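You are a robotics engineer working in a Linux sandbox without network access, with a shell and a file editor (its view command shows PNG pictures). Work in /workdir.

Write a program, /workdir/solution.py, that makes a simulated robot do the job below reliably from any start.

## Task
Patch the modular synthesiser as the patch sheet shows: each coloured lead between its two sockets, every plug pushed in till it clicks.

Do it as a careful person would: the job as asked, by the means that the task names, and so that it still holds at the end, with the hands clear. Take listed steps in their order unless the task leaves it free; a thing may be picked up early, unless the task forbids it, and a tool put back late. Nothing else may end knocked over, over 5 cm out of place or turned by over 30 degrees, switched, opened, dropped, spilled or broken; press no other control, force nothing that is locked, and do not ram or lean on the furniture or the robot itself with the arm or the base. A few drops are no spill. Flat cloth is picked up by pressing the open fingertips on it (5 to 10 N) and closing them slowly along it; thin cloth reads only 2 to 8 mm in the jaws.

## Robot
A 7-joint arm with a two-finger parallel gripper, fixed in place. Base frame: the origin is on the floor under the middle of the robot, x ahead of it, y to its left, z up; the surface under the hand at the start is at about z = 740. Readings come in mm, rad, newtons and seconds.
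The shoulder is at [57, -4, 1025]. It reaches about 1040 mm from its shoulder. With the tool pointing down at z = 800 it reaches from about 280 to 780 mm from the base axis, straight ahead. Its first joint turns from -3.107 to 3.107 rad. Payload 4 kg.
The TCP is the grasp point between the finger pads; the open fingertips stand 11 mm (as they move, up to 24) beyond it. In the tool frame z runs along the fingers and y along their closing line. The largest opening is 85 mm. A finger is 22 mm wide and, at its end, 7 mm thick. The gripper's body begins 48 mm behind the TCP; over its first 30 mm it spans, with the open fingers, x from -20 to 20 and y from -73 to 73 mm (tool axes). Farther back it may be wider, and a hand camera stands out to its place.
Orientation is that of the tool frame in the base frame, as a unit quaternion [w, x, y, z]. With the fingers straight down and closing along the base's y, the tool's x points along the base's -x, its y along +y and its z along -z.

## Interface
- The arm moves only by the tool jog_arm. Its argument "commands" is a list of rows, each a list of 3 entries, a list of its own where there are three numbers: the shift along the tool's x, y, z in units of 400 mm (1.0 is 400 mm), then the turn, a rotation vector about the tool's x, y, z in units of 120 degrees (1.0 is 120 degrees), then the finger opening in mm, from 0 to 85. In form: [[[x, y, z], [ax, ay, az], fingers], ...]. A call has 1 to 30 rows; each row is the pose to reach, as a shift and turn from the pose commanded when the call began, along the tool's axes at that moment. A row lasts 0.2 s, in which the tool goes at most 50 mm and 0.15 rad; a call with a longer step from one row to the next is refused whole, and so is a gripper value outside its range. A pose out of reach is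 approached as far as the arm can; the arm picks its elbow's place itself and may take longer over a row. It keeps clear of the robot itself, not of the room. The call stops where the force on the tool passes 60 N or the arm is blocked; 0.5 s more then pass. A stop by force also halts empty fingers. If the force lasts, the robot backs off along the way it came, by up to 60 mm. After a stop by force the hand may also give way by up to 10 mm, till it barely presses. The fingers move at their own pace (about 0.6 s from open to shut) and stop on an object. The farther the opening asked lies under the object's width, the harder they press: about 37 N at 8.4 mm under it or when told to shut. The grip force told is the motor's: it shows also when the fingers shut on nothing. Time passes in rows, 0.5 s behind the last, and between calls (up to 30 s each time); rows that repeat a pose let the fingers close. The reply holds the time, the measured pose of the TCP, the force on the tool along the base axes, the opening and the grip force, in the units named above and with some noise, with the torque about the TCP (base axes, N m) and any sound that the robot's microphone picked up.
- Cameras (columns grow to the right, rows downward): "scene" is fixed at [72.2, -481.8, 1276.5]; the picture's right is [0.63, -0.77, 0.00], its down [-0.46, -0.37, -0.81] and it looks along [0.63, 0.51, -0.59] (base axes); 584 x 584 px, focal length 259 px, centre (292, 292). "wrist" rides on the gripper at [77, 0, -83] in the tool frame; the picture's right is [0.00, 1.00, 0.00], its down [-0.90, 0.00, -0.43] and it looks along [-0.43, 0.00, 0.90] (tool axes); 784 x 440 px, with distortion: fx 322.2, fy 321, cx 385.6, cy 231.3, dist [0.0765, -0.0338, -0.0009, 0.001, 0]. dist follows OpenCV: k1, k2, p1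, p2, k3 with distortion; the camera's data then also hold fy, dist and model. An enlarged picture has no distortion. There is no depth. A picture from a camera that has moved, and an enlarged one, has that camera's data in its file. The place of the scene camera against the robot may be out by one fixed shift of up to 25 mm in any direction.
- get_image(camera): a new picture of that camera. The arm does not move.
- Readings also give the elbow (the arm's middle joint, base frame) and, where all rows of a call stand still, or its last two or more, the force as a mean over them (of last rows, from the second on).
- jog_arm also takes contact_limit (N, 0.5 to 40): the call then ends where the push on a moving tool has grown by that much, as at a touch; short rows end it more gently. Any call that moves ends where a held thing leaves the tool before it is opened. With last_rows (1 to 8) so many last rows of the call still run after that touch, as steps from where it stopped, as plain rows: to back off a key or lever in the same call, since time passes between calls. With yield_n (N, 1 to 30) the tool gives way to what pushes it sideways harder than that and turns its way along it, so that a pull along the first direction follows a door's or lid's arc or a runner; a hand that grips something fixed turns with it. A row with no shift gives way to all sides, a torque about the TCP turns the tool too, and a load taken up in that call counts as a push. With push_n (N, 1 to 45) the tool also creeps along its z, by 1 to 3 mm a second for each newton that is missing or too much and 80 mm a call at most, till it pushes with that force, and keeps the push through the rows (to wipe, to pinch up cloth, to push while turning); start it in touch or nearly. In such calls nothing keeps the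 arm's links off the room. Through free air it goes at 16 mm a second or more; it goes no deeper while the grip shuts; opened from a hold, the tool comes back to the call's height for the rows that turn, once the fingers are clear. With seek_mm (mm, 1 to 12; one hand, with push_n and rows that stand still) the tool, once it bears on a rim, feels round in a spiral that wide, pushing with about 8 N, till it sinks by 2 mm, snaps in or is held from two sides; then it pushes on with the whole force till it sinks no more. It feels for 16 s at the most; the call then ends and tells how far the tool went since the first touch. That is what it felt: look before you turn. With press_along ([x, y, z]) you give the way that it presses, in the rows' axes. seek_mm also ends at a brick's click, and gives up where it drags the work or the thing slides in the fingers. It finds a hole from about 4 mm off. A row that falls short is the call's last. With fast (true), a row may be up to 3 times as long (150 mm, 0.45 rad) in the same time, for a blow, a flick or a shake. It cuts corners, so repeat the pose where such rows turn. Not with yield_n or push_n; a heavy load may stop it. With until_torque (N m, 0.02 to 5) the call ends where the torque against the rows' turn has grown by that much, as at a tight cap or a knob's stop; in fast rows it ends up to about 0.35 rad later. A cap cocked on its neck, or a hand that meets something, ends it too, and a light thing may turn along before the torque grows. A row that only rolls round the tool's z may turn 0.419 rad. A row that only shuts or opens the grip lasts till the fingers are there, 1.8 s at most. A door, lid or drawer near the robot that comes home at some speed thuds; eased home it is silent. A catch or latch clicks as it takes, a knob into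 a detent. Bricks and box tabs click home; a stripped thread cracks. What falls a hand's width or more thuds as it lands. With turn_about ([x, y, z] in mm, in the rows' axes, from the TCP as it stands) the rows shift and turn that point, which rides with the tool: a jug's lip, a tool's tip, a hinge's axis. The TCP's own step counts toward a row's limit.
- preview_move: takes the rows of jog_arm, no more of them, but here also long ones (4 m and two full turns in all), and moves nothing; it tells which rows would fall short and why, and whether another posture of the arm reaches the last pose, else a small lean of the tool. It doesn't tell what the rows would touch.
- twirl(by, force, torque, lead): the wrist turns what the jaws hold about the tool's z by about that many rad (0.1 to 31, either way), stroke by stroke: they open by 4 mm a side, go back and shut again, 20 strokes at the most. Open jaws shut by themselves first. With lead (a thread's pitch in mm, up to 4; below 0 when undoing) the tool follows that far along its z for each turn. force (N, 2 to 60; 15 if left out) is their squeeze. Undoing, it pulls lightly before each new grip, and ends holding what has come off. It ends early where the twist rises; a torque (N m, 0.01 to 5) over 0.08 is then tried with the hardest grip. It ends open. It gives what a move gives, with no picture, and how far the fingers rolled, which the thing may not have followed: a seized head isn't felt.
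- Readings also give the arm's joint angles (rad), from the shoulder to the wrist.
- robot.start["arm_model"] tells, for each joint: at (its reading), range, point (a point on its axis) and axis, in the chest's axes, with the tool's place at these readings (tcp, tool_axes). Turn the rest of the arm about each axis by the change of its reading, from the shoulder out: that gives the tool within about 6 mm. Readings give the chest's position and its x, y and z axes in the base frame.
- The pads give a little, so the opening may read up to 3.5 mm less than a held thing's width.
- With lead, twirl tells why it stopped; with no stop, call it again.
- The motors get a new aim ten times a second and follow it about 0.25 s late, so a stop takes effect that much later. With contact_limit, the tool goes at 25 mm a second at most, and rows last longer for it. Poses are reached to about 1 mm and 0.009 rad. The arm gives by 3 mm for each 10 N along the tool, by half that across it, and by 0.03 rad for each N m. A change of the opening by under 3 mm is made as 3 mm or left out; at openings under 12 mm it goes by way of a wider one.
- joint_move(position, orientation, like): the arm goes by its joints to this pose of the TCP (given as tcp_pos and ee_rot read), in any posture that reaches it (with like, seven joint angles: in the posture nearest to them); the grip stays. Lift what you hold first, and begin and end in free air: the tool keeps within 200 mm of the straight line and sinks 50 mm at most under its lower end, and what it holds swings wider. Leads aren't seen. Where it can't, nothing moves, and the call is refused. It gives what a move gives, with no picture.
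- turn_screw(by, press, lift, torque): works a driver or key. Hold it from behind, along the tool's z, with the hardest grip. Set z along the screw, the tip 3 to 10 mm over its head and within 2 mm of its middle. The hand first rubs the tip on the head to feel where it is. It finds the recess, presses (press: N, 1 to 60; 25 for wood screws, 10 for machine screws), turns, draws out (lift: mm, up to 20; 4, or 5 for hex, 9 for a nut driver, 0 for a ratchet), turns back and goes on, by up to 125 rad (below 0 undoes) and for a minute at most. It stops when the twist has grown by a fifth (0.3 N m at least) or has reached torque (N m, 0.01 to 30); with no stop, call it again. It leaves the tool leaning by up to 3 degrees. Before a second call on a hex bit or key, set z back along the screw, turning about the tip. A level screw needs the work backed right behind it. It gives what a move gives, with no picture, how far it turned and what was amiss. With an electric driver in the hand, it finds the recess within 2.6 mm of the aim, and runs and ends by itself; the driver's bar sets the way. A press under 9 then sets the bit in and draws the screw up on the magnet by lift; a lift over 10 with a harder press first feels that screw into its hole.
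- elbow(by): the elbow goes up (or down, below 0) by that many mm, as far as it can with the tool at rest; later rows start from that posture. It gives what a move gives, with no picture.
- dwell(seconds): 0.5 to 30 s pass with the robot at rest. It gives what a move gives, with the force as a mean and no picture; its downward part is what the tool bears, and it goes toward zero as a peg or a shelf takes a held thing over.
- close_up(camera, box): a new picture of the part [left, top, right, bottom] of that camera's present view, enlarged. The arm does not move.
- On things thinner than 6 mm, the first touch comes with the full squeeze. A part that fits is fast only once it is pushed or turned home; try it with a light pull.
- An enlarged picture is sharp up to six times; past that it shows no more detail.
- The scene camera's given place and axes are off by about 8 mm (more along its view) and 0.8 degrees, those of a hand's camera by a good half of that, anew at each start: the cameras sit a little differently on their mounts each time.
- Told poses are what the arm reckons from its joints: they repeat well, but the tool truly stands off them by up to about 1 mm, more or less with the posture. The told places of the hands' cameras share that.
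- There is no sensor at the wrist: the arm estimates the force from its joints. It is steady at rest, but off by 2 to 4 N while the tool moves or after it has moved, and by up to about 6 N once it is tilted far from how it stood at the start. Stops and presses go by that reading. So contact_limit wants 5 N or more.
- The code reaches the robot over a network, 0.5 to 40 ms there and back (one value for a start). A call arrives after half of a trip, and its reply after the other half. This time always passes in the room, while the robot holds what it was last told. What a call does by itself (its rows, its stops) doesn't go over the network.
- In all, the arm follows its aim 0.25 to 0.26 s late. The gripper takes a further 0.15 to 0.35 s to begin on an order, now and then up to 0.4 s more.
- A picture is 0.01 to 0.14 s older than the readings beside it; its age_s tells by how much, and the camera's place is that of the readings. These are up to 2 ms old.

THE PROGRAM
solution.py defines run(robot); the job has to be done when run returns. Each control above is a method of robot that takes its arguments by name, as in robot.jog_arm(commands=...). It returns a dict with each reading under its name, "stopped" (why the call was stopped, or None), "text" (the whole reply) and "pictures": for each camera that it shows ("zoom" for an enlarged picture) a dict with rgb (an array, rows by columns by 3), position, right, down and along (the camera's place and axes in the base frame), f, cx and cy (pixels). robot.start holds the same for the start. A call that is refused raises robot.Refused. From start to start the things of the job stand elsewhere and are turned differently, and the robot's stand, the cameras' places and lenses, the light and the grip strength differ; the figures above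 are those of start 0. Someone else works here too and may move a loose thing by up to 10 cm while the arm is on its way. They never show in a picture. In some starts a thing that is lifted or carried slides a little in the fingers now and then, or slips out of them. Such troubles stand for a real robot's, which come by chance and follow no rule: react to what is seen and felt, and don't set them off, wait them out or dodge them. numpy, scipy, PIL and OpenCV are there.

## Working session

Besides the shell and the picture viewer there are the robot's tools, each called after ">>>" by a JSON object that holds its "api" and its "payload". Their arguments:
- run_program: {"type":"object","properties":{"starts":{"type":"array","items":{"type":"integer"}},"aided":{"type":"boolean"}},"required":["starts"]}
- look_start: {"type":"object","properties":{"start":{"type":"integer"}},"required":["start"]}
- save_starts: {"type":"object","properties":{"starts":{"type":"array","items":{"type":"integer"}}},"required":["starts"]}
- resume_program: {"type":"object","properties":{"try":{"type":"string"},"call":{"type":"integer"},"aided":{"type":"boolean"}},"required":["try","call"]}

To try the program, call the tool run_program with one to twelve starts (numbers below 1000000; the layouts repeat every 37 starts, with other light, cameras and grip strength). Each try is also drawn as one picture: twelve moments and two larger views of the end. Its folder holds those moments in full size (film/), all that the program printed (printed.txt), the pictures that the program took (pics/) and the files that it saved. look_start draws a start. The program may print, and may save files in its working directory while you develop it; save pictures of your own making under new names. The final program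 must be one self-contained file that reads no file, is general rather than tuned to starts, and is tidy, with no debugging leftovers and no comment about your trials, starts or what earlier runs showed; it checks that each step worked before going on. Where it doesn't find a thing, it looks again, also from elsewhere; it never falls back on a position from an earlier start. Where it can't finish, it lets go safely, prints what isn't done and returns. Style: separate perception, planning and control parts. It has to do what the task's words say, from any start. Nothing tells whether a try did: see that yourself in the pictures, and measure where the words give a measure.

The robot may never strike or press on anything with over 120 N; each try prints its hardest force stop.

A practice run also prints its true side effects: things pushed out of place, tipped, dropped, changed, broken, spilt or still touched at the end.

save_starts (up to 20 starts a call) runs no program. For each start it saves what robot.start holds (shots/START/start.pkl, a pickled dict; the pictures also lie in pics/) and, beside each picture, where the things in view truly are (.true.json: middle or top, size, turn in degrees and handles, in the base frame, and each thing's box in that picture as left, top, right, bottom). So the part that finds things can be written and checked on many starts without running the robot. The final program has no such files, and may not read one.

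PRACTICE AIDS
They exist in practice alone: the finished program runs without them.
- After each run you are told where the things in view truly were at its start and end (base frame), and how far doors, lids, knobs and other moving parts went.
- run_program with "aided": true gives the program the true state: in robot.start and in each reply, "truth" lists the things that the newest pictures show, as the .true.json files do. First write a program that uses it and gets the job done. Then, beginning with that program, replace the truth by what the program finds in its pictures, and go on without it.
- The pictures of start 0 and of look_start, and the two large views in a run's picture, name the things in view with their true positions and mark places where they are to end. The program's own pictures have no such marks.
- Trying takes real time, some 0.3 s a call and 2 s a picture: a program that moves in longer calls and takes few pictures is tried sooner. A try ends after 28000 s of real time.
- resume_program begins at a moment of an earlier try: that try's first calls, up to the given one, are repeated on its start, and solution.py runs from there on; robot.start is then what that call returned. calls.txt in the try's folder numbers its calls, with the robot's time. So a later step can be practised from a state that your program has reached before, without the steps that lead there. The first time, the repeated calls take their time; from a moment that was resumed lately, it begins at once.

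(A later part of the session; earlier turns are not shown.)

```bash
cd /workdir/dev; wc -l src/*.py; cat src/00_head.py; cat src/70_arm.py
```

```text
   238 src/00_head.py
   133 src/10_view.py
   141 src/20_panel.py
    56 src/30_sheet.py
    72 src/34_desk.py
   196 src/35_plugs.py
    89 src/40_scene.py
   254 src/50_kin.py
   242 src/55_paths.py
   333 src/60_choice.py
   143 src/70_arm.py
   644 src/80_job.py
  2541 total
"""Patch a modular synthesiser as its patch sheet shows.

The hand camera is calibrated on the front panel, the sheet is read, and the
leads are fitted one by one.  A lead is lifted by one plug, its free plug is
laid down on a clear part of the desk, and both plugs are then pushed home.

The file has four parts: geometry, perception, planning and control.
Lengths are in mm, forces in N, and angles in degrees unless named otherwise.
"""
import collections
import contextlib
import functools
import itertools
import math
from dataclasses import dataclass, replace

import cv2
import numpy as np
from scipy.optimize import least_squares
from scipy.spatial.transform import Rotation

# =============================================================================
# Geometry: the shapes of the things, and frames
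# =============================================================================

UP = np.array([0.0, 0.0, 1.0])
NOMINAL_DESK_Z = 740.0

# The front panel, in panel axes: along the socket row, up the slope, outward.
SOCKET_COUNT = 12
SOCKET_PITCH = 36.0
SOCKET_HEIGHT = 57.0
PANEL_SLOPE = 55.0
MODULE_EDGES = (-216.0, -144.0, -72.0, 36.0, 108.0, 216.0)
MODULES = tuple(zip(MODULE_EDGES, MODULE_EDGES[1:]))
RINGS = np.array([[(i - 5.5) * SOCKET_PITCH, 0.0, 0.0] for i in range(SOCKET_COUNT)])
LAMPS = np.array([[(a + b) / 2, 49.8, 1.5] for a, b in MODULES])
SCREWS = np.array([[x, y, 0.6] for a, b in MODULES for x in (a + 5, b - 5) for y in (-28.1, 79.1)])

# The case, measured from the middle of the socket row.
CASE_HALF_WIDTH = 230.0
CASE_FRONT = 23.0
CASE_BACK = 146.0
CASE_HEIGHT = 128.0
CHEEK_WIDTH = 14.0
FOOT_ASIDE, FOOT_FRONT, FOOT_BACK = 190.0, -2.0, -122.0

# A plug, measured along its axis backward from the shoulder behind the pin.
PIN_LENGTH = 30.0
BODY_FRONT, BODY_BACK, BOOT_END = 6.2, 33.9, 44.0
BODY_RADIUS = 7.1
PLUG_WIDTH = 15.0
AXIS_HEIGHT = 7.3
GRIP_POINT = 21.0
CORD_LENGTH = {"red": 350.0, "yellow": 410.0, "blue": 350.0, "green": 350.0, "purple": 350.0}

# The hand, in tool axes.
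CAMERA_PLACE = np.array([77.0, 0.0, -83.0])
CAMERA_LEAN = 25.6
FINGER_TIP = 23.5
FINGER_HALF_WIDTH = 11.0
FINGER_THICKNESS = 13.5


def unit(vector):
    return np.asarray(vector, float) / np.linalg.norm(vector)


def heading(azimuth):
    """The level unit vector with that azimuth."""
    angle = math.radians(azimuth)
    return np.array([math.cos(angle), math.sin(angle), 0.0])


def direction(azimuth, pitch):
    """The unit vector with that azimuth that rises by pitch."""
    angle = math.radians(pitch)
    return heading(azimuth) * math.cos(angle) + UP * math.sin(angle)


def azimuth_of(vector):
    return math.degrees(math.atan2(vector[1], vector[0]))


def wrap(angle):
    return (angle + 180.0) % 360.0 - 180.0


def turn_matrix(rotation_vector):
    return cv2.Rodrigues(np.asarray(rotation_vector, float))[0]


def turn_vector(matrix):
    return Rotation.from_matrix(matrix).as_rotvec()


@dataclass(frozen=True)
class Pose:
    """A pose of the tool.

    The hand camera looks toward the azimuth, the fingers tilt from straight
    down toward it, and lean to its left.
    """
    place: np.ndarray
    azimuth: float
    tilt: float = 0.0
    lean: float = 0.0

    @property
    def axes(self):
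        left = heading(self.azimuth + 90)
        fingers = direction(self.azimuth, self.tilt - 90)
        upright = np.column_stack([np.cross(left, fingers), left, fingers])
        return turn_matrix(heading(self.azimuth) * math.radians(self.lean)) @ upright

    @staticmethod
    def from_axes(place, axes):
        back = np.cross(axes[:, 1], UP)
        lean = math.degrees(math.asin(axes[2, 1]))
        tilt = math.degrees(math.asin(np.clip(axes[:, 2] @ unit(back), -1, 1)))
        return Pose(np.asarray(place, float), azimuth_of(back), tilt, lean)

    def shifted(self, shift):
        return replace(self, place=self.place + shift)

    def at_height(self, z):
        return self.shifted(UP * (z - self.place[2]))

    def turned_near(self, azimuth):
        """The same pose, its azimuth written as near as can be to the given one."""
        return replace(self, azimuth=azimuth + wrap(self.azimuth - azimuth))

    def blend(self, other, share):
        mix = lambda a, b: a + (b - a) * share
        return Pose(mix(self.place, other.place), mix(self.azimuth, other.azimuth),
                    mix(self.tilt, other.tilt), mix(self.lean, other.lean))

    def to_base(self, points):
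        return self.place + np.asarray(points) @ self.axes.T

    def to_tool(self, points):
        return (np.asarray(points) - self.place) @ self.axes


@dataclass(frozen=True)
class Synth:
    """Where the synthesiser stands: the middle of its socket row, and the
    azimuth in which one looks at its panel."""
    origin: np.ndarray
    azimuth: float

    @property
    def desk_z(self):
        return self.origin[2] - SOCKET_HEIGHT

    @property
    def panel_axes(self):
        along, slope = heading(self.azimuth - 90), direction(self.azimuth, PANEL_SLOPE)
        return np.column_stack([along, slope, np.cross(along, slope)])

    @property
    def inward(self):
        return -self.panel_axes[:, 2]

    @property
    def desk_axes(self):
        return np.column_stack([heading(self.azimuth - 90), -heading(self.azimuth), UP])

    def on_panel(self, points):
        return self.origin + np.asarray(points) @ self.panel_axes.T

    def socket(self, number):
        return self.on_panel(RINGS[number - 1])

    def plug_at(self, number, colour, gap=0.0):
        """A plug in line with that socket, its shoulder so far from home."""
        return Plug(colour, self.socket(number) - self.inward * (GRIP_POINT + gap), self.inward)

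    def on_desk(self, points):
        """Base coordinates of (to the right, in front of the sockets, over the desk)."""
        return self.origin - UP * SOCKET_HEIGHT + np.asarray(points) @ self.desk_axes.T

    def desk_coordinates(self, points):
        return (np.asarray(points) - self.origin + UP * SOCKET_HEIGHT) @ self.desk_axes

    def front_foot(self, side):
        return self.on_desk((side * FOOT_ASIDE, FOOT_FRONT, 0))

    def swung(self, side, length):
        """The case with that end (1 right, -1 left) so much farther back, turned about the far back foot."""
        pivot, angle = self.on_desk((-side * FOOT_ASIDE, FOOT_BACK, 0)), side * length / (2 * FOOT_ASIDE)
        return Synth(pivot + turn_matrix(UP * angle) @ (self.origin - pivot), self.azimuth + math.degrees(angle))

    def tipped(self, pose, angle):
        """Where a hand that holds the case goes when the case is tipped back on its hind feet."""
        pivot, turn = self.on_desk((0, FOOT_BACK, 0)), turn_matrix(heading(self.azimuth + 90) * math.radians(angle))
        return Pose.from_axes(pivot + turn @ (pose.place - pivot), turn @ pose.axes).turned_near(pose.azimuth)

    def carried(self, pose, other):
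        """Where a hand that holds the case goes when the case is moved to the other stand."""
        return replace(pose, place=other.on_desk(self.desk_coordinates(pose.place)),
                       azimuth=pose.azimuth + wrap(other.azimuth - self.azimuth))

    def case_distance(self, points):
        """How far the points are outside the case (a lower bound near its edges)."""
        right, front, height = np.moveaxis(self.desk_coordinates(points), -1, 0)
        cheek = np.where(np.abs(right) > MODULE_EDGES[-1] - 3, 4.0, 0.0)
        panel = (np.asarray(points) - self.origin) @ self.panel_axes[:, 2] - cheek
        return np.maximum.reduce([np.abs(right) - CASE_HALF_WIDTH, front - CASE_FRONT,
                                  -front - CASE_BACK, height - CASE_HEIGHT, panel])


@dataclass(frozen=True)
class Plug:
    """A plug: the place of its grip point, and the way that its pin points."""
    colour: str
    place: np.ndarray
    axis: np.ndarray

    @property
    def azimuth(self):
        return azimuth_of(self.axis)

    @property
    def pitch(self):
        return math.degrees(math.asin(np.clip(self.axis[2], -1, 1)))

    def point(self, behind_shoulder):
        """Points on the axis, so far behind the shoulder."""
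        return self.place + np.multiply.outer(GRIP_POINT - np.asarray(behind_shoulder), self.axis)

    def in_tool(self, pose):
        return Plug(self.colour, pose.to_tool(self.place), self.axis @ pose.axes)

    def in_base(self, pose):
        return Plug(self.colour, pose.to_base(self.place), pose.axes @ self.axis)




# =============================================================================
# Control: the arm
# =============================================================================

MOST_ROWS = 30
WIDE_OPEN = 85.0


class Setback(Exception):
    """A step did not work, and the job is taken up again from a new look."""


class Contact(Setback):
    """A move was stopped on its way."""


class Shortfall(Setback):
    """The arm did not reach a pose."""


class Arm:
    """The robot's controls, in terms of poses."""

    def __init__(self, robot):
        self.robot = robot
        self.reading = robot.start
        self.opening = min(robot.start["width"], WIDE_OPEN)
        self.clicks = 0
        self.calibration = Calibration()
        self.kinematics = Kinematics(robot.start)

    @property
    def pose(self):
        w, x, y, z = self.reading["ee_rot"]
        return Pose.from_axes(self.reading["tcp_pos"], Rotation.from_quat([x, y, z, w]).as_matrix())

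    @property
    def joints(self):
        return np.array(self.reading["joint angles"])

    @property
    def width(self):
        return self.reading["width"]

    @property
    def holds_something(self):
        return self.opening == 0 and self.width > 2

    @property
    def holds_plug(self):
        return self.opening == 0 and PLUG_WIDTH - 3.0 < self.width < PLUG_WIDTH + 2.5

    def call(self, control, **arguments):
        try:
            reply = getattr(self.robot, control)(**arguments)
        except self.robot.Refused as refusal:
            raise Setback(f"{control} was refused: {refusal}") from refusal
        self.clicks += any(line.startswith("heard") and ("snap" in line or "click" in line)
                           for line in reply["text"].splitlines())
        return reply

    def jog(self, poses, aim=None, **options):
        """One call through the poses; returns why it stopped, or None.

        Where a load holds the tool off the pose that it was last sent to, that pose is given as the aim.
        """
        here = aim or self.pose
        rows = [[(here.to_tool(pose.place) / 400).tolist(),
                 (turn_vector(here.axes.T @ pose.axes) / math.radians(120)).tolist(), self.opening]
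                for pose in poses]
        self.reading = self.call("jog_arm", commands=rows, **options)
        return self.reading["stopped"]

    def follow(self, corners, stride=35.0, smoothing=2, **options):
        """Go through the corners, and raise a Setback where the last is not reached."""
        start = self.pose.turned_near(corners[0].azimuth)
        poses = resampled([start, *fine_path(self.kinematics, start, corners, stride)], stride)
        for part in np.array_split(np.arange(len(poses)), math.ceil(len(poses) / (MOST_ROWS - smoothing))):
            rows = smoothed(self.pose.turned_near(poses[part[0]].azimuth), [poses[i] for i in part], smoothing)
            self._arrive(rows, **options)

    def _arrive(self, rows, **options):
        """Run the rows, and make up for a small miss, such as a load that has gone leaves behind."""
        for _ in range(3):
            stopped = self.jog(rows + rows[-1:], **options)
            if stopped:
                raise Contact(stopped.split(";")[0])
            here = self.pose.turned_near(rows[-1].azimuth)
            miss = row_count(here, rows[-1], 16)
            if miss < 0.3:
                return
            if miss > 2 or np.linalg.norm(self.reading["ft_force"]) > 14:
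                break
            rows = resampled([here, rows[-1]], 16)
        raise Shortfall("the arm fell short of a pose")

    def creep(self, corners, limit):
        """Go slowly through the corners, stopping at a push of that size."""
        self.follow(corners, stride=25.0, smoothing=1, contact_limit=limit)

    def nudge_to(self, pose, stride, **options):
        """Go straight to a pose nearby; returns why the call stopped, or None."""
        return self.jog(resampled([self.pose.turned_near(pose.azimuth), pose], stride) + [pose], **options)

    def lower_to(self, pose, limit):
        """Go slowly down to the pose, or till something is touched; returns how far over it the tool ends."""
        near = [pose.shifted(UP * 8)] if self.pose.place[2] > pose.place[2] + 12 else []
        rows = resampled([self.pose.turned_near(pose.azimuth), *near], 25.0) if near else []
        rows += resampled([(rows or [self.pose.turned_near(pose.azimuth)])[-1], pose], 2.5)
        self.jog(rows + rows[-1:], contact_limit=limit)
        return self.pose.place[2] - pose.place[2]

    def swing_to(self, joints, pose=None):
        """Go by the joints to that posture, or to the pose in the posture nearest to it."""
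        place, axes = (pose.place, pose.axes) if pose else self.kinematics.forward(joints)[:2]
        x, y, z, w = Rotation.from_matrix(axes).as_quat()
        self.reading = self.call("joint_move", position=place.tolist(), orientation=[w, x, y, z], like=joints.tolist())
        if self.reading["stopped"]:
            raise Contact(self.reading["stopped"])

    def set_opening(self, opening):
        if opening != self.opening:
            self.opening = opening
            self.jog([self.pose] * 2)

    def press(self, way, force, **options):
        """Push the tool that way with that force."""
        self.jog([self.pose] * 10, push_n=force, press_along=(way @ self.pose.axes).tolist(), **options)

    def view(self):
        return View(self.call("get_image", camera="wrist")["pictures"]["wrist"], self.calibration)

    def close_view(self, point, zoom):
        """An enlarged picture about that point."""
        start = View(self.robot.start["pictures"]["wrist"], self.calibration)
        at_start = Pose.from_axes(self.kinematics.tool_place, self.kinematics.tool_axes)
        pixel = start.project(at_start.to_base(self.pose.to_tool(point)))
        half = start.size / (2 * zoom)
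        middle = np.clip(pixel, half, start.size - half)
        box = [int(round(value)) for value in (*(middle - half), *(middle + half))]
        return View(self.call("close_up", camera="wrist", box=box)["pictures"]["zoom"], self.calibration)
```

```bash
cd /workdir/dev; cat src/80_job.py
```

```text
# =============================================================================
# Control: looking
# =============================================================================

# Looks, as (target in desk coordinates, azimuth against the synthesiser's, tilt, distance).
DESK_LOOKS = (((0, 60, 20), 0, 6, 400), ((-370, 50, 0), 20, 0, 400), ((370, 50, 0), -25, 0, 400))
PANEL_LOOKS = (((-60, 0, 57), -45, 22, 340), ((60, 0, 57), 30, 22, 340))
SHEET_LOOKS = (((0, -260, 200), -5, 40, 480), ((0, -260, 200), -20, 35, 420), ((0, -260, 160), 15, 45, 540))
SEARCH_LOOKS = (((-150, 120, 0), -30, 0, 330), ((150, 120, 0), -60, 0, 330),
                ((-480, -20, 0), 0, 15, 430), ((480, -20, 0), -40, 15, 430))

# Looks at a seated plug, as (azimuth against the synthesiser's, tilt, distance).
SOCKET_LOOKS = ((-55, 0, 280), (35, -8, 280))


class GiveUp(Exception):
    """The job cannot go on."""


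class Lookout:
    """Takes the hand camera about, and keeps what it has shown."""

    def __init__(self, arm):
        self.arm = arm
        self.kinematics = arm.kinematics
        self.synth = None
        self.scene = None
        self.views = []
        self.patch = {}

    @property
    def desk_z(self):
        return self.synth.desk_z if self.synth else NOMINAL_DESK_Z

    # ---- going about with empty fingers

    def rise(self):
        """Take the hand up to where the arm may swing; where it falls short, unwind the wrist and try again."""
        for turn, aside in ((0, 0), (25, 0), (25, 80), (-25, 80)):
            pose = self.arm.pose
            if pose.place[2] > self.desk_z + TRAVEL_HEIGHT - 15:
                return
            clear = self.kinematics.within_reach(pose.at_height(max(pose.place[2], self.desk_z + 120)))
            bearing = self.kinematics.bearing(pose.place)
            above = Pose(pose.place + heading(bearing - math.copysign(90, bearing)) * aside,
                         pose.azimuth - turn * np.sign(self.arm.joints[-1]))
            with contextlib.suppress(Shortfall):
                return self.arm.follow([*([] if turn else [clear]), overhead(self.kinematics, above, self.desk_z)])
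        if self.arm.pose.place[2] < self.desk_z + CARRY_HEIGHT:
            raise Setback("the hand could not be raised")

    def travel(self, pose, posture):
        """Go by the joints; to flip the wrist, or where the arm finds no way, by postures high over the desk."""
        self.rise()
        if not needs_flip(self.arm.joints, posture):
            with contextlib.suppress(Setback):
                return self.arm.swing_to(posture, pose)
        for waypoint in self.kinematics.waypoints(self.arm.joints, posture):
            self.arm.swing_to(waypoint)
        self.arm.swing_to(posture, pose)

    def face(self, target, azimuth, tilt, distance):
        """Point the camera at the target; returns whether the arm got there."""
        pose, postures = reachable_viewpoint(self.kinematics, self.desk_z, target, azimuth, tilt, distance)
        for posture in sorted(postures, key=lambda joints: (100 * self.kinematics.strain(joints)
                                                            + np.abs(joints - self.arm.joints).sum())):
            try:
                self.travel(pose, posture)
                self.arm.set_opening(WIDE_OPEN)
                return True
            except Setback as setback:
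                print("A look failed:", setback)
        return False

    def looks(self, table):
        for target, azimuth, tilt, distance in table:
            if self.face(self.synth.on_desk(target), self.synth.azimuth + azimuth, tilt, distance):
                yield self.arm.view()

    # ---- the synthesiser and its sheet

    def search_synth(self, view):
        """Find the synthesiser in that picture, or else look round for it."""
        bearing = self.kinematics.bearing(self.synth.origin if self.synth else self.arm.pose.place)

        def views():
            if view:
                yield view
            for turn, reach in [*grid((0, -30, 30), (560, 430)), *grid((-60, 60), (520,))]:
                target = self.kinematics.shoulder * (1, 1, 0) + heading(bearing + turn) * reach
                if self.face(target + UP * (self.desk_z + SOCKET_HEIGHT), bearing + turn - 10, 5, 430):
                    yield self.arm.view()

        for seen in views():
            synth = find_synth(seen, self.synth)
            if synth:
                self.synth = synth
                return
        raise GiveUp("the synthesiser was not found")

    def calibrate(self):
        """Fit the camera's mount and the panel together, from views that agree on where the panel is."""
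        for _ in range(3):
            views = list(self.looks(PANEL_LOOKS + DESK_LOOKS[::-1]))
            self.arm.calibration.mount = np.zeros(6)
            synth = self.synth
            for reach in (9, 3.5, 3.5):
                synth, _ = fit_synth(views, synth, reach, height_doubt=10, calibrate=True)
            close = views[:len(PANEL_LOOKS)] + views[-1:]
            if all(count_of(LAMPS, match_marks(view, synth, 2.5)[0]) >= 3 for view in close):
                self.synth = synth
                self.arm.calibration.learn_wood(views, synth)
                return
            self.search_synth(views[-1] if views else None)
        raise GiveUp("the panel could not be measured")

    def read_patch(self):
        for target, azimuth, tilt, distance in SHEET_LOOKS:
            target = self.synth.on_desk(target)
            if self.face(target, self.synth.azimuth + azimuth, tilt, distance):
                for zoom in (1.7, 1.2):
                    self.patch = read_sheet(self.arm.close_view(target, zoom), self.synth) or {}
                    if self.patch:
                        return
        raise GiveUp("the patch sheet could not be read")

    # ---- the leads

    def look_at_panel(self):
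        self.views = list(self.looks(DESK_LOOKS[:1]))
        self.search_synth(self.views[0] if self.views else None)

    def socket_gap(self, number, colour):
        """How far that plug stands out from home, by close looks; None where it is not in the socket."""
        target = self.synth.plug_at(number, colour).place
        views = [self.arm.close_view(target, 2.5) for azimuth, tilt, distance in SOCKET_LOOKS
                 if self.face(target, self.synth.azimuth + azimuth, tilt, distance)]
        return seated_gap(views or self.views, self.synth, number, colour)

    def look_at_leads(self, seated, thorough):
        """Look at the desk: at less where a begun lead's other plug is in sight, at more where plugs are not."""
        colours = list(seated.values())
        edge = self.scene.edge if self.scene else None
        if edge and self.views and not thorough:
            self.scene = Scene.seen_in(self.views, self.synth, seated, edge)
            if any(np.linalg.norm(plug.place - self.synth.origin) < 330
                   for colour in colours for plug in self.scene.loose[colour]):
                return
        self.views += self.looks(DESK_LOOKS[1:])
        self.scene = Scene.seen_in(self.views, self.synth, seated, edge)
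        for look in SEARCH_LOOKS:
            if any(colours.count(colour) + len(self.scene.loose[colour]) < 2 for colour in self.patch):
                self.views += self.looks([look])
                self.scene = Scene.seen_in(self.views, self.synth, seated, self.scene.edge)

    # ---- things near the fingers

    def sight_plug(self, plug, earlier_views):
        """The plug as a close look, and those before it, show it; and the picture."""
        view = self.arm.close_view(plug.place, 2.0)
        found, score = plug_on_desk(view, plug.colour, plug.place)
        if score < 0.3:
            raise Setback(f"the {plug.colour} plug is not where it was seen")
        found, agreement = plug_close_up([*earlier_views, view], found, self.desk_z)
        if agreement < 0.4 or abs(wrap(found.azimuth - plug.azimuth)) > 40:
            raise Setback(f"the {plug.colour} plug does not lie as it was seen")
        return found, view

    def sight_grip(self, expected):
        """How the plug sits between the fingers, and the picture that shows it."""
        pose = self.arm.pose
        view = self.arm.close_view(pose.to_base(expected.point(-12)), 2.5)
        grip = held_plug(view, pose, expected)
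        if grip is None or not self.arm.holds_plug:
            raise Setback(f"the {expected.colour} plug is not held properly")
        return grip, view

    def sight_socket(self, number, view):
        """The panel, shifted to where that socket's ring shows, or else the marks round it."""
        offset = socket_offset(view, self.synth, number)
        if offset is not None:
            return replace(self.synth, origin=self.synth.origin + offset)
        synth, marks = fit_synth([self.arm.view()], self.synth, 3.9, height_doubt=0.5)
        if len(marks) < 4:
            raise Setback("the panel is not where it was seen")
        return synth


# =============================================================================
# Control: handling
# =============================================================================

SEEKING_FORCE, PUSH_FORCES, RESTING_FORCE = 30.0, (30.0, 45.0), 5.0
TOUCH_LIMIT, CORD_LIMIT, LIGHT_PULL, FIRM_PULL = 7.0, 14.0, 8.0, 35.0
SAFE_MARGIN = 55.0

# The pull at which each stage of a move is stopped; those without one go smoothly instead.
STAGE_LIMITS = {"shift": 9.0, "draw": 9.0, "lift": CORD_LIMIT, "approach": CORD_LIMIT}


class Hand:
    """Picks plugs up, carries them, and pushes them home."""

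    def __init__(self, arm, lookout):
        self.arm = arm
        self.lookout = lookout
        self.kinematics = arm.kinematics
        self.trail = []
        self.entered = {}
        self.clicked = set()

    @property
    def synth(self):
        return self.lookout.synth

    # ---- taking and leaving

    def pick_up(self, move):
        """Take the move's plug off the desk; returns the grip."""
        arm, desk_z = self.arm, self.synth.desk_z
        self.lookout.travel(overhead(self.kinematics, move.grasp(desk_z), desk_z), move.posture)
        arm.set_opening(GRASP_OPENING + 12)
        views = []
        for i in range(len(CLOSE_LOOKS)):
            arm.follow([close_looks(self.kinematics, move.grasp(desk_z), self.synth)[i]], stride=25.0)
            plug, view = self.lookout.sight_plug(move.plug, views)
            views.append(view)
            move = replace(move, plug=plug)
        arm.set_opening(GRASP_OPENING)
        self.come_down(move.grasp(desk_z), views)
        grip = move.plug.in_tool(arm.pose)
        self.trail = [arm.pose]
        arm.set_opening(0.0)
        if not arm.holds_plug:
            raise Setback(f"the fingers shut to {arm.width:.1f} mm on the {move.plug.colour} plug")
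        return grip

    def come_down(self, grasp, views):
        """Bring the open fingers to a grasp, down where the fewest cords are in the way and then along the plug."""
        def hindrance(pose):
            cords = lead_volume(views, finger_ways(pose, self.synth.desk_z)).any(axis=1).sum()
            return cords + np.linalg.norm(pose.place - grasp.place) / 8

        for pose in sorted(ways_in(self.kinematics, grasp, self.synth), key=hindrance)[:3]:
            self.arm.follow([self.kinematics.within_reach(pose.shifted(UP * 30))], stride=25.0)
            if self.arm.lower_to(pose, TOUCH_LIMIT) < 2.0:
                if pose is not grasp:
                    self.arm.creep([grasp], CORD_LIMIT)
                return
            self.arm.follow([self.arm.pose.shifted(UP * 20)])
        raise Setback("the fingers did not get down beside the plug")

    def let_go(self):
        """Open the fingers a little and draw them off what they held."""
        self.arm.set_opening(GRASP_OPENING)
        self.trail = []
        pose = self.arm.pose
        with contextlib.suppress(Shortfall):
            self.arm.follow([pose.shifted(unit(UP - pose.axes[:, 2]) * 35)], stride=15.0)

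    # ---- carrying

    def carry(self, corners, limit):
        """Take the held plug through the corners, noting the way so that it can be brought back."""
        path = fine_path(self.kinematics, self.arm.pose.turned_near(self.trail[-1].azimuth), corners, 25.0)
        try:
            if limit:
                self.arm.creep(path, limit)
            else:
                self.arm.follow(path, stride=25.0, smoothing=6)
        finally:
            reached = self.arm.pose
            nearest = np.argmin([row_count(reached.turned_near(pose.azimuth), pose, 25.0) for pose in path])
            self.trail += path[:nearest + 1]
        if not self.arm.holds_plug:
            raise Setback("the plug has slipped out of the fingers")

    def bring_back(self):
        """Take the held plug back along its way till it is low over the desk, and set it down well inside the edge."""
        scene, way = self.lookout.scene, []
        for pose in self.trail[-2::-1] or self.trail:
            way.append(pose)
            lowered = pose.at_height(self.trail[0].place[2] + 1.5)
            if pose.place[2] < self.synth.desk_z + 60 and clears_things(lowered, GRASP_OPENING, self.synth):
                break
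        self.arm.follow(way, stride=25.0)
        inner = lowered.shifted(-scene.edge[1] * max(0.0, SAFE_MARGIN - scene.edge_margin(lowered.place)))
        if clears_things(inner, GRASP_OPENING, self.synth) and not self.kinematics.overreach(inner):
            self.arm.nudge_to(inner.at_height(self.arm.pose.place[2]), 15.0, contact_limit=CORD_LIMIT)
            lowered = replace(lowered, place=self.arm.pose.at_height(lowered.place[2]).place)
        self.arm.lower_to(lowered, TOUCH_LIMIT)

    def lay_down(self, planner, number, grip, twin_place):
        """Lay the plug that is held before that socket on the desk; returns whether there was a way."""
        seated = [self.synth.socket(other) for other, colour in self.entered.items() if colour == grip.colour]
        tilt = np.clip(math.degrees(math.atan2(grip.axis[2], -grip.axis[0])), -10, 30)
        corners = planner.laying_path(grip.colour, number, (*seated, twin_place)[0], tilt, self.arm.pose, self.arm.joints)
        if corners:
            self.arm.creep([*corners[:-1], corners[-1].shifted(UP * 30)], CORD_LIMIT)
            self.arm.lower_to(corners[-1], TOUCH_LIMIT)
        return corners is not None

    # ---- sockets

    def push_home(self, number):
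        """With the pin in its socket, push straight on till the plug clicks; returns whether it did."""
        clicks = self.arm.clicks
        for force in PUSH_FORCES:
            self.arm.press(self.synth.inward, force)
            if self.arm.clicks > clicks:
                self.clicked.add(number)
                break
        self.arm.press(self.synth.inward, RESTING_FORCE)
        return self.arm.clicks > clicks

    def draw_out(self, number, limit):
        """Pull the held plug out of its socket with no more than that force; returns whether it came."""
        start = self.arm.pose
        self.arm.nudge_to(start.shifted(-self.synth.inward * STANDOFF), 4.0, contact_limit=limit)
        if (start.place - self.arm.pose.place) @ self.synth.inward < PIN_LENGTH + 10 or not self.arm.holds_plug:
            return False
        del self.entered[number]
        self.clicked.discard(number)
        return True

    def insert(self, number, grip):
        """From before the socket, bring the pin into it and push it home; one that does not click comes out again."""
        arm, inward = self.arm, self.synth.inward
        for _ in range(3):
            for gap in (PIN_LENGTH + 23, PIN_LENGTH + 3):
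                grip, view = self.lookout.sight_grip(grip)
                pose = inserting_pose(self.kinematics, self.lookout.sight_socket(number, view), grip, number, gap)
                if pose is None:
                    raise Setback("the plug has turned too far in the fingers")
                arm.creep([pose], CORD_LIMIT)
            clicks = arm.clicks
            arm.press(inward, SEEKING_FORCE, seek_mm=4)
            travelled = (arm.pose.place - pose.place) @ inward
            if arm.clicks > clicks or travelled > 12:
                self.entered[number] = grip.colour
                if arm.clicks > clicks:
                    return self.clicked.add(number)
                arm.nudge_to(pose.shifted(inward * (travelled - 1)), 10.0)
                if self.push_home(number) or not self.draw_out(number, LIGHT_PULL):
                    return None
            else:
                arm.follow([pose.shifted(-inward * (STANDOFF - PIN_LENGTH))], stride=10.0)
        raise Setback(f"the plug did not go home in socket {number}")

    def take_seated(self, number, gap):
        """Take hold of the plug that stands so far out of that socket; returns the grip."""
        colour = self.entered[number]
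        level = lying_plug(colour, np.zeros(3), 0, 0)
        for tilt in (22.0, 27.0, 18.0, 14.0, *STRETCHING_TILTS):
            grip = level.in_tool(grasp_pose(level, tilt, False, 0).shifted(np.array([-3.0, 0, -3.0])))
            pose = holding(grip, self.synth.plug_at(number, colour, max(gap, 0.0)))
            way = approach_from_above(self.kinematics, self.synth.desk_z, [
                pose.shifted(UP * 45), pose, *(pose.shifted(self.synth.inward * far) for far in (gap + 6, -STANDOFF))])
            if way:
                self.lookout.travel(*way)
                self.arm.set_opening(GRASP_OPENING)
                self.arm.follow([pose.shifted(UP * 45)], stride=25.0)
                self.arm.lower_to(pose, TOUCH_LIMIT)
                self.arm.set_opening(0.0)
                if not self.arm.holds_plug:
                    raise Setback(f"the fingers did not get hold of the plug in socket {number}")
                return grip
        raise Setback(f"the plug in socket {number} is out of reach")

    # ---- whole steps

    def make(self, move, planner):
        """Make a move; where it fails, put the plug down before the Setback goes on."""
        grip, stage = self.pick_up(move), None
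        try:
            self.carry([self.kinematics.within_reach(self.trail[0].shifted(UP * 25))], CORD_LIMIT)
            grip, _ = self.lookout.sight_grip(grip)
            if move.socket and not inserting_pose(self.kinematics, self.synth, grip, move.socket, STANDOFF):
                raise Setback("the plug sits too far turned in the fingers")
            start = self.arm.pose.turned_near(self.trail[-1].azimuth)
            for stage, corners in move.stages(self.synth, self.kinematics, start, grip).items():
                if stage == "lower":
                    self.arm.lower_to(corners[-1].shifted(UP), TOUCH_LIMIT)
                else:
                    self.carry(corners, STAGE_LIMITS.get(stage))
            if move.socket:
                self.insert(move.socket, grip)
        except Setback:
            if self.arm.holds_something and move.socket not in self.entered:
                if stage not in ("cross", "lay", "approach") or not self.lay_down(planner, move.socket, grip, move.park):
                    self.bring_back()
            raise
        self.let_go()

    def press_again(self, number, gap):
        """Push on a plug that is in its socket but not home."""
        self.take_seated(number, gap)
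        self.push_home(number)
        self.let_go()

    def unplug(self, number, gap, planner):
        """Take a plug out of its socket again, and lay it on the desk."""
        grip = self.take_seated(number, gap)
        if not self.draw_out(number, FIRM_PULL):
            raise Setback(f"the plug did not come out of socket {number}")
        if not self.lay_down(planner, number, grip, None):
            self.insert(number, grip)
        self.let_go()

    # ---- the case

    def take_case(self, side, goal):
        """Take hold of the sloping edge of that cheek: low down or, where a plug is in the way, higher up."""
        arm, inward = self.arm, self.synth.inward
        crowded = (SOCKET_COUNT if side > 0 else 1) in self.entered
        approach = cheek_approach(self.kinematics, self.synth, side, 40.0 if crowded else -15.0, goal)
        if approach is None:
            raise Setback("the end of the case is out of reach")
        grasp, way = approach
        self.lookout.travel(*way)
        arm.set_opening(GRASP_OPENING)
        arm.follow([grasp.shifted(-inward * 30), grasp.shifted(-inward * 10)], stride=25.0)
        arm.nudge_to(grasp.shifted(inward * 8), 2.0, contact_limit=6)
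        arm.set_opening(0.0)
        if abs(arm.width - CHEEK_WIDTH) > 3:
            raise Setback("the fingers did not get hold of the case")

    def hop(self, side):
        """Tip the case by that end and set the end down farther back, so that its front foot steps over a cord."""
        arm, back = self.arm, self.synth.swung(side, HOP_LENGTH)
        self.take_case(side, back)
        start = arm.pose
        raised, *onward = hop_corners(self.synth, start, back)
        arm.nudge_to(raised, 5.0)
        if not arm.holds_something:
            raise Setback("the case has slipped out of the fingers")
        lifted = arm.pose.place[2] > start.place[2] + 7
        stopped = arm.jog(resampled([raised, *(onward if lifted else [start])], 7.0), aim=raised)
        if stopped or not lifted:
            raise Setback("the end of the case did not stay lifted")
        self.let_go()

    def slide_case(self, side, stand):
        """Slide that end of the case back to where it stood."""
        self.take_case(side, stand)
        self.arm.nudge_to(self.synth.carried(self.arm.pose, stand), 6.0)
        self.let_go()

    def get_clear(self):
        try:
            if self.arm.opening == 0:
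                self.let_go()
            self.lookout.rise()
        except Setback as setback:
            print("The hand could not be drawn back:", setback)


# =============================================================================
# Control: the job
# =============================================================================

MOST_ROUNDS, MOST_IDLE_ROUNDS = 60, 16
MOST_TIGHTENINGS, MOST_HOPS, MOST_RETURNS, MOST_SECOND_TRIES = 2, 4, 2, 4

# How far a plug may seem to stand out: one that has clicked, in a far look, and one that has not, in close ones.
CLICKED_GAP, SILENT_GAP = 6.0, 2.0


@dataclass
class Hop:
    """A hop of the case: the lead to be freed, the end that moves, the stand before, and the tries at regaining it."""
    colour: str
    side: int
    stand: Synth
    returns: int = 0


class Job:
    """Looks, lets the planner choose a move, makes it, and looks again, till every plug is home."""

    def __init__(self, robot):
        self.arm = Arm(robot)
        self.lookout = Lookout(self.arm)
        self.hand = Hand(self.arm, self.lookout)
        self.start_view = View(robot.start["pictures"]["wrist"], self.arm.calibration)
        self.history = History()
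        self.gaps = {}
        self.pressed = set()
        self.snagged = set()
        self.tightenings = collections.Counter()
        self.second_tries = collections.Counter()
        self.hops = collections.Counter()
        self.last_hop = None

    def is_home(self, number):
        gap = self.gaps.get(number, math.inf)
        return gap < CLICKED_GAP if number in self.hand.clicked else gap < SILENT_GAP and number in self.pressed

    def unfinished(self):
        """The sockets that do not yet have their plug home, with the colour that belongs there."""
        return {number: colour for colour, sockets in self.lookout.patch.items() for number in sockets
                if not self.is_home(number)}

    def check_sockets(self):
        """Measure how far each plug that was put in stands out; where there is doubt, look closely."""
        self.lookout.look_at_panel()
        self.gaps = {}
        for number, colour in list(self.hand.entered.items()):
            gap = seated_gap(self.lookout.views, self.lookout.synth, number, colour)
            if gap is None or gap > CLICKED_GAP or number not in self.hand.clicked:
                gap = self.lookout.socket_gap(number, colour)
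            if gap is None:
                del self.hand.entered[number]
                self.hand.clicked.discard(number)
            else:
                self.gaps[number] = gap
        self.pressed &= set(self.gaps)

    def unhook(self, planner, colour, side):
        """The next step in freeing a cord that may lie round a foot of the case: draw it tight, then hop over it."""
        if self.case_astray():
            return self.restore_case()
        if self.tightenings[colour] < MOST_TIGHTENINGS and planner.scene.slack(colour, side) > 35:
            self.tightenings[colour] += 1
            move = planner.tightening_move(colour, side)
            if move:
                try:
                    return self.hand.make(move, planner)
                except Contact:
                    self.tightenings[colour] = MOST_TIGHTENINGS
                    return self.hand.get_clear()
        self.tightenings[colour] = 0
        self.hops[colour] += 1
        self.last_hop = Hop(colour, side, planner.synth)
        self.snagged.add(colour)
        self.hand.hop(side)
        return self.snagged.discard(colour)

    def case_astray(self):
        """Whether the last hop has left its end of the case out of place, and it is yet to be put back."""
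        hop = self.last_hop
        return (hop is not None and hop.returns < MOST_RETURNS
                and 18 < math.dist(self.lookout.synth.front_foot(hop.side), hop.stand.front_foot(hop.side)) < 90)

    def restore_case(self):
        self.last_hop.returns += 1
        self.hand.slide_case(self.last_hop.side, self.last_hop.stand)

    def redo(self, number, planner):
        """Take the plug out of that socket, so that it can be put in afresh."""
        self.pressed.discard(number)
        self.second_tries[number] = 0
        self.hand.unplug(number, self.gaps[number], planner)

    def attempt(self, move, planner):
        self.history.note(move, planner.synth)
        try:
            self.hand.make(move, planner)
        except Setback as setback:
            self.history.failures.append(move.plug)
            if isinstance(setback, Contact):
                self.snagged.add(move.plug.colour)
            raise

    def finish_lead(self, number, planner, thorough):
        """Go on with the lead whose first plug is in that socket; where its other plug cannot be had, start afresh."""
        colour = self.hand.entered[number]
        move = planner.best_move(colour) if self.second_tries[number] < MOST_SECOND_TRIES else None
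        if move:
            self.second_tries[number] += 1
            self.attempt(move, planner)
        elif thorough:
            self.redo(number, planner)
        else:
            raise Setback(f"the other {colour} plug cannot be taken")

    def begin_lead(self, planner):
        """Begin the next lead, once no cord lies round a foot of the case."""
        if self.case_astray() and self.last_hop.colour not in planner.waiting:
            return self.restore_case()
        for colour in sorted(planner.waiting):
            snagged = colour in self.snagged
            if self.hops[colour] < (MOST_HOPS if snagged else 1):
                side = planner.scene.ringed_foot(colour, 25.0 if snagged else 6.0)
                if side:
                    return self.unhook(planner, colour, side)
        move = planner.next_move()
        if move:
            return self.attempt(move, planner)
        if self.case_astray():
            return self.restore_case()
        raise Setback("no loose plug can be taken")

    def one_step(self, thorough):
        """Do the next step towards the patch."""
        entered = self.hand.entered
        unsure = [number for number in entered if not self.is_home(number)]
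        if unsure and unsure[0] not in self.pressed:
            self.pressed.add(unsure[0])
            return self.hand.press_again(unsure[0], self.gaps[unsure[0]])
        self.lookout.look_at_leads(dict(entered), thorough)
        planner = Planner(self.lookout.scene, self.lookout.patch, self.arm.kinematics, self.history)
        begun = [number for number, colour in entered.items() if planner.free_sockets(colour)]
        if unsure:
            return self.redo(unsure[0], planner)
        if begun:
            return self.finish_lead(begun[0], planner, thorough)
        return self.begin_lead(planner)

    def work(self):
        self.lookout.search_synth(self.start_view)
        self.lookout.calibrate()
        self.lookout.read_patch()
        fewest, idle_rounds, thorough = math.inf, 0, True
        for _ in range(MOST_ROUNDS):
            self.check_sockets()
            left = len(self.unfinished())
            if not left and not self.case_astray():
                return
            idle_rounds = 0 if left < fewest else idle_rounds + 1
            fewest = min(fewest, left)
            if idle_rounds > MOST_IDLE_ROUNDS:
                break
            try:
                self.one_step(thorough)
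                thorough = False
            except Setback as setback:
                print("Setback:", setback)
                self.hand.get_clear()
                thorough = True
        raise GiveUp("too many steps failed")


def run(robot):
    job = Job(robot)
    try:
        job.work()
        print("Patched:", ", ".join(f"{colour} {a} to {b}" for colour, (a, b) in job.lookout.patch.items()))
    except (GiveUp, Setback) as reason:
        job.hand.get_clear()
        left = ", ".join(f"{colour} in socket {number}" for number, colour in job.unfinished().items())
        print(f"Stopped, as {reason}. Not done: {left or 'the whole patch'}.")
```

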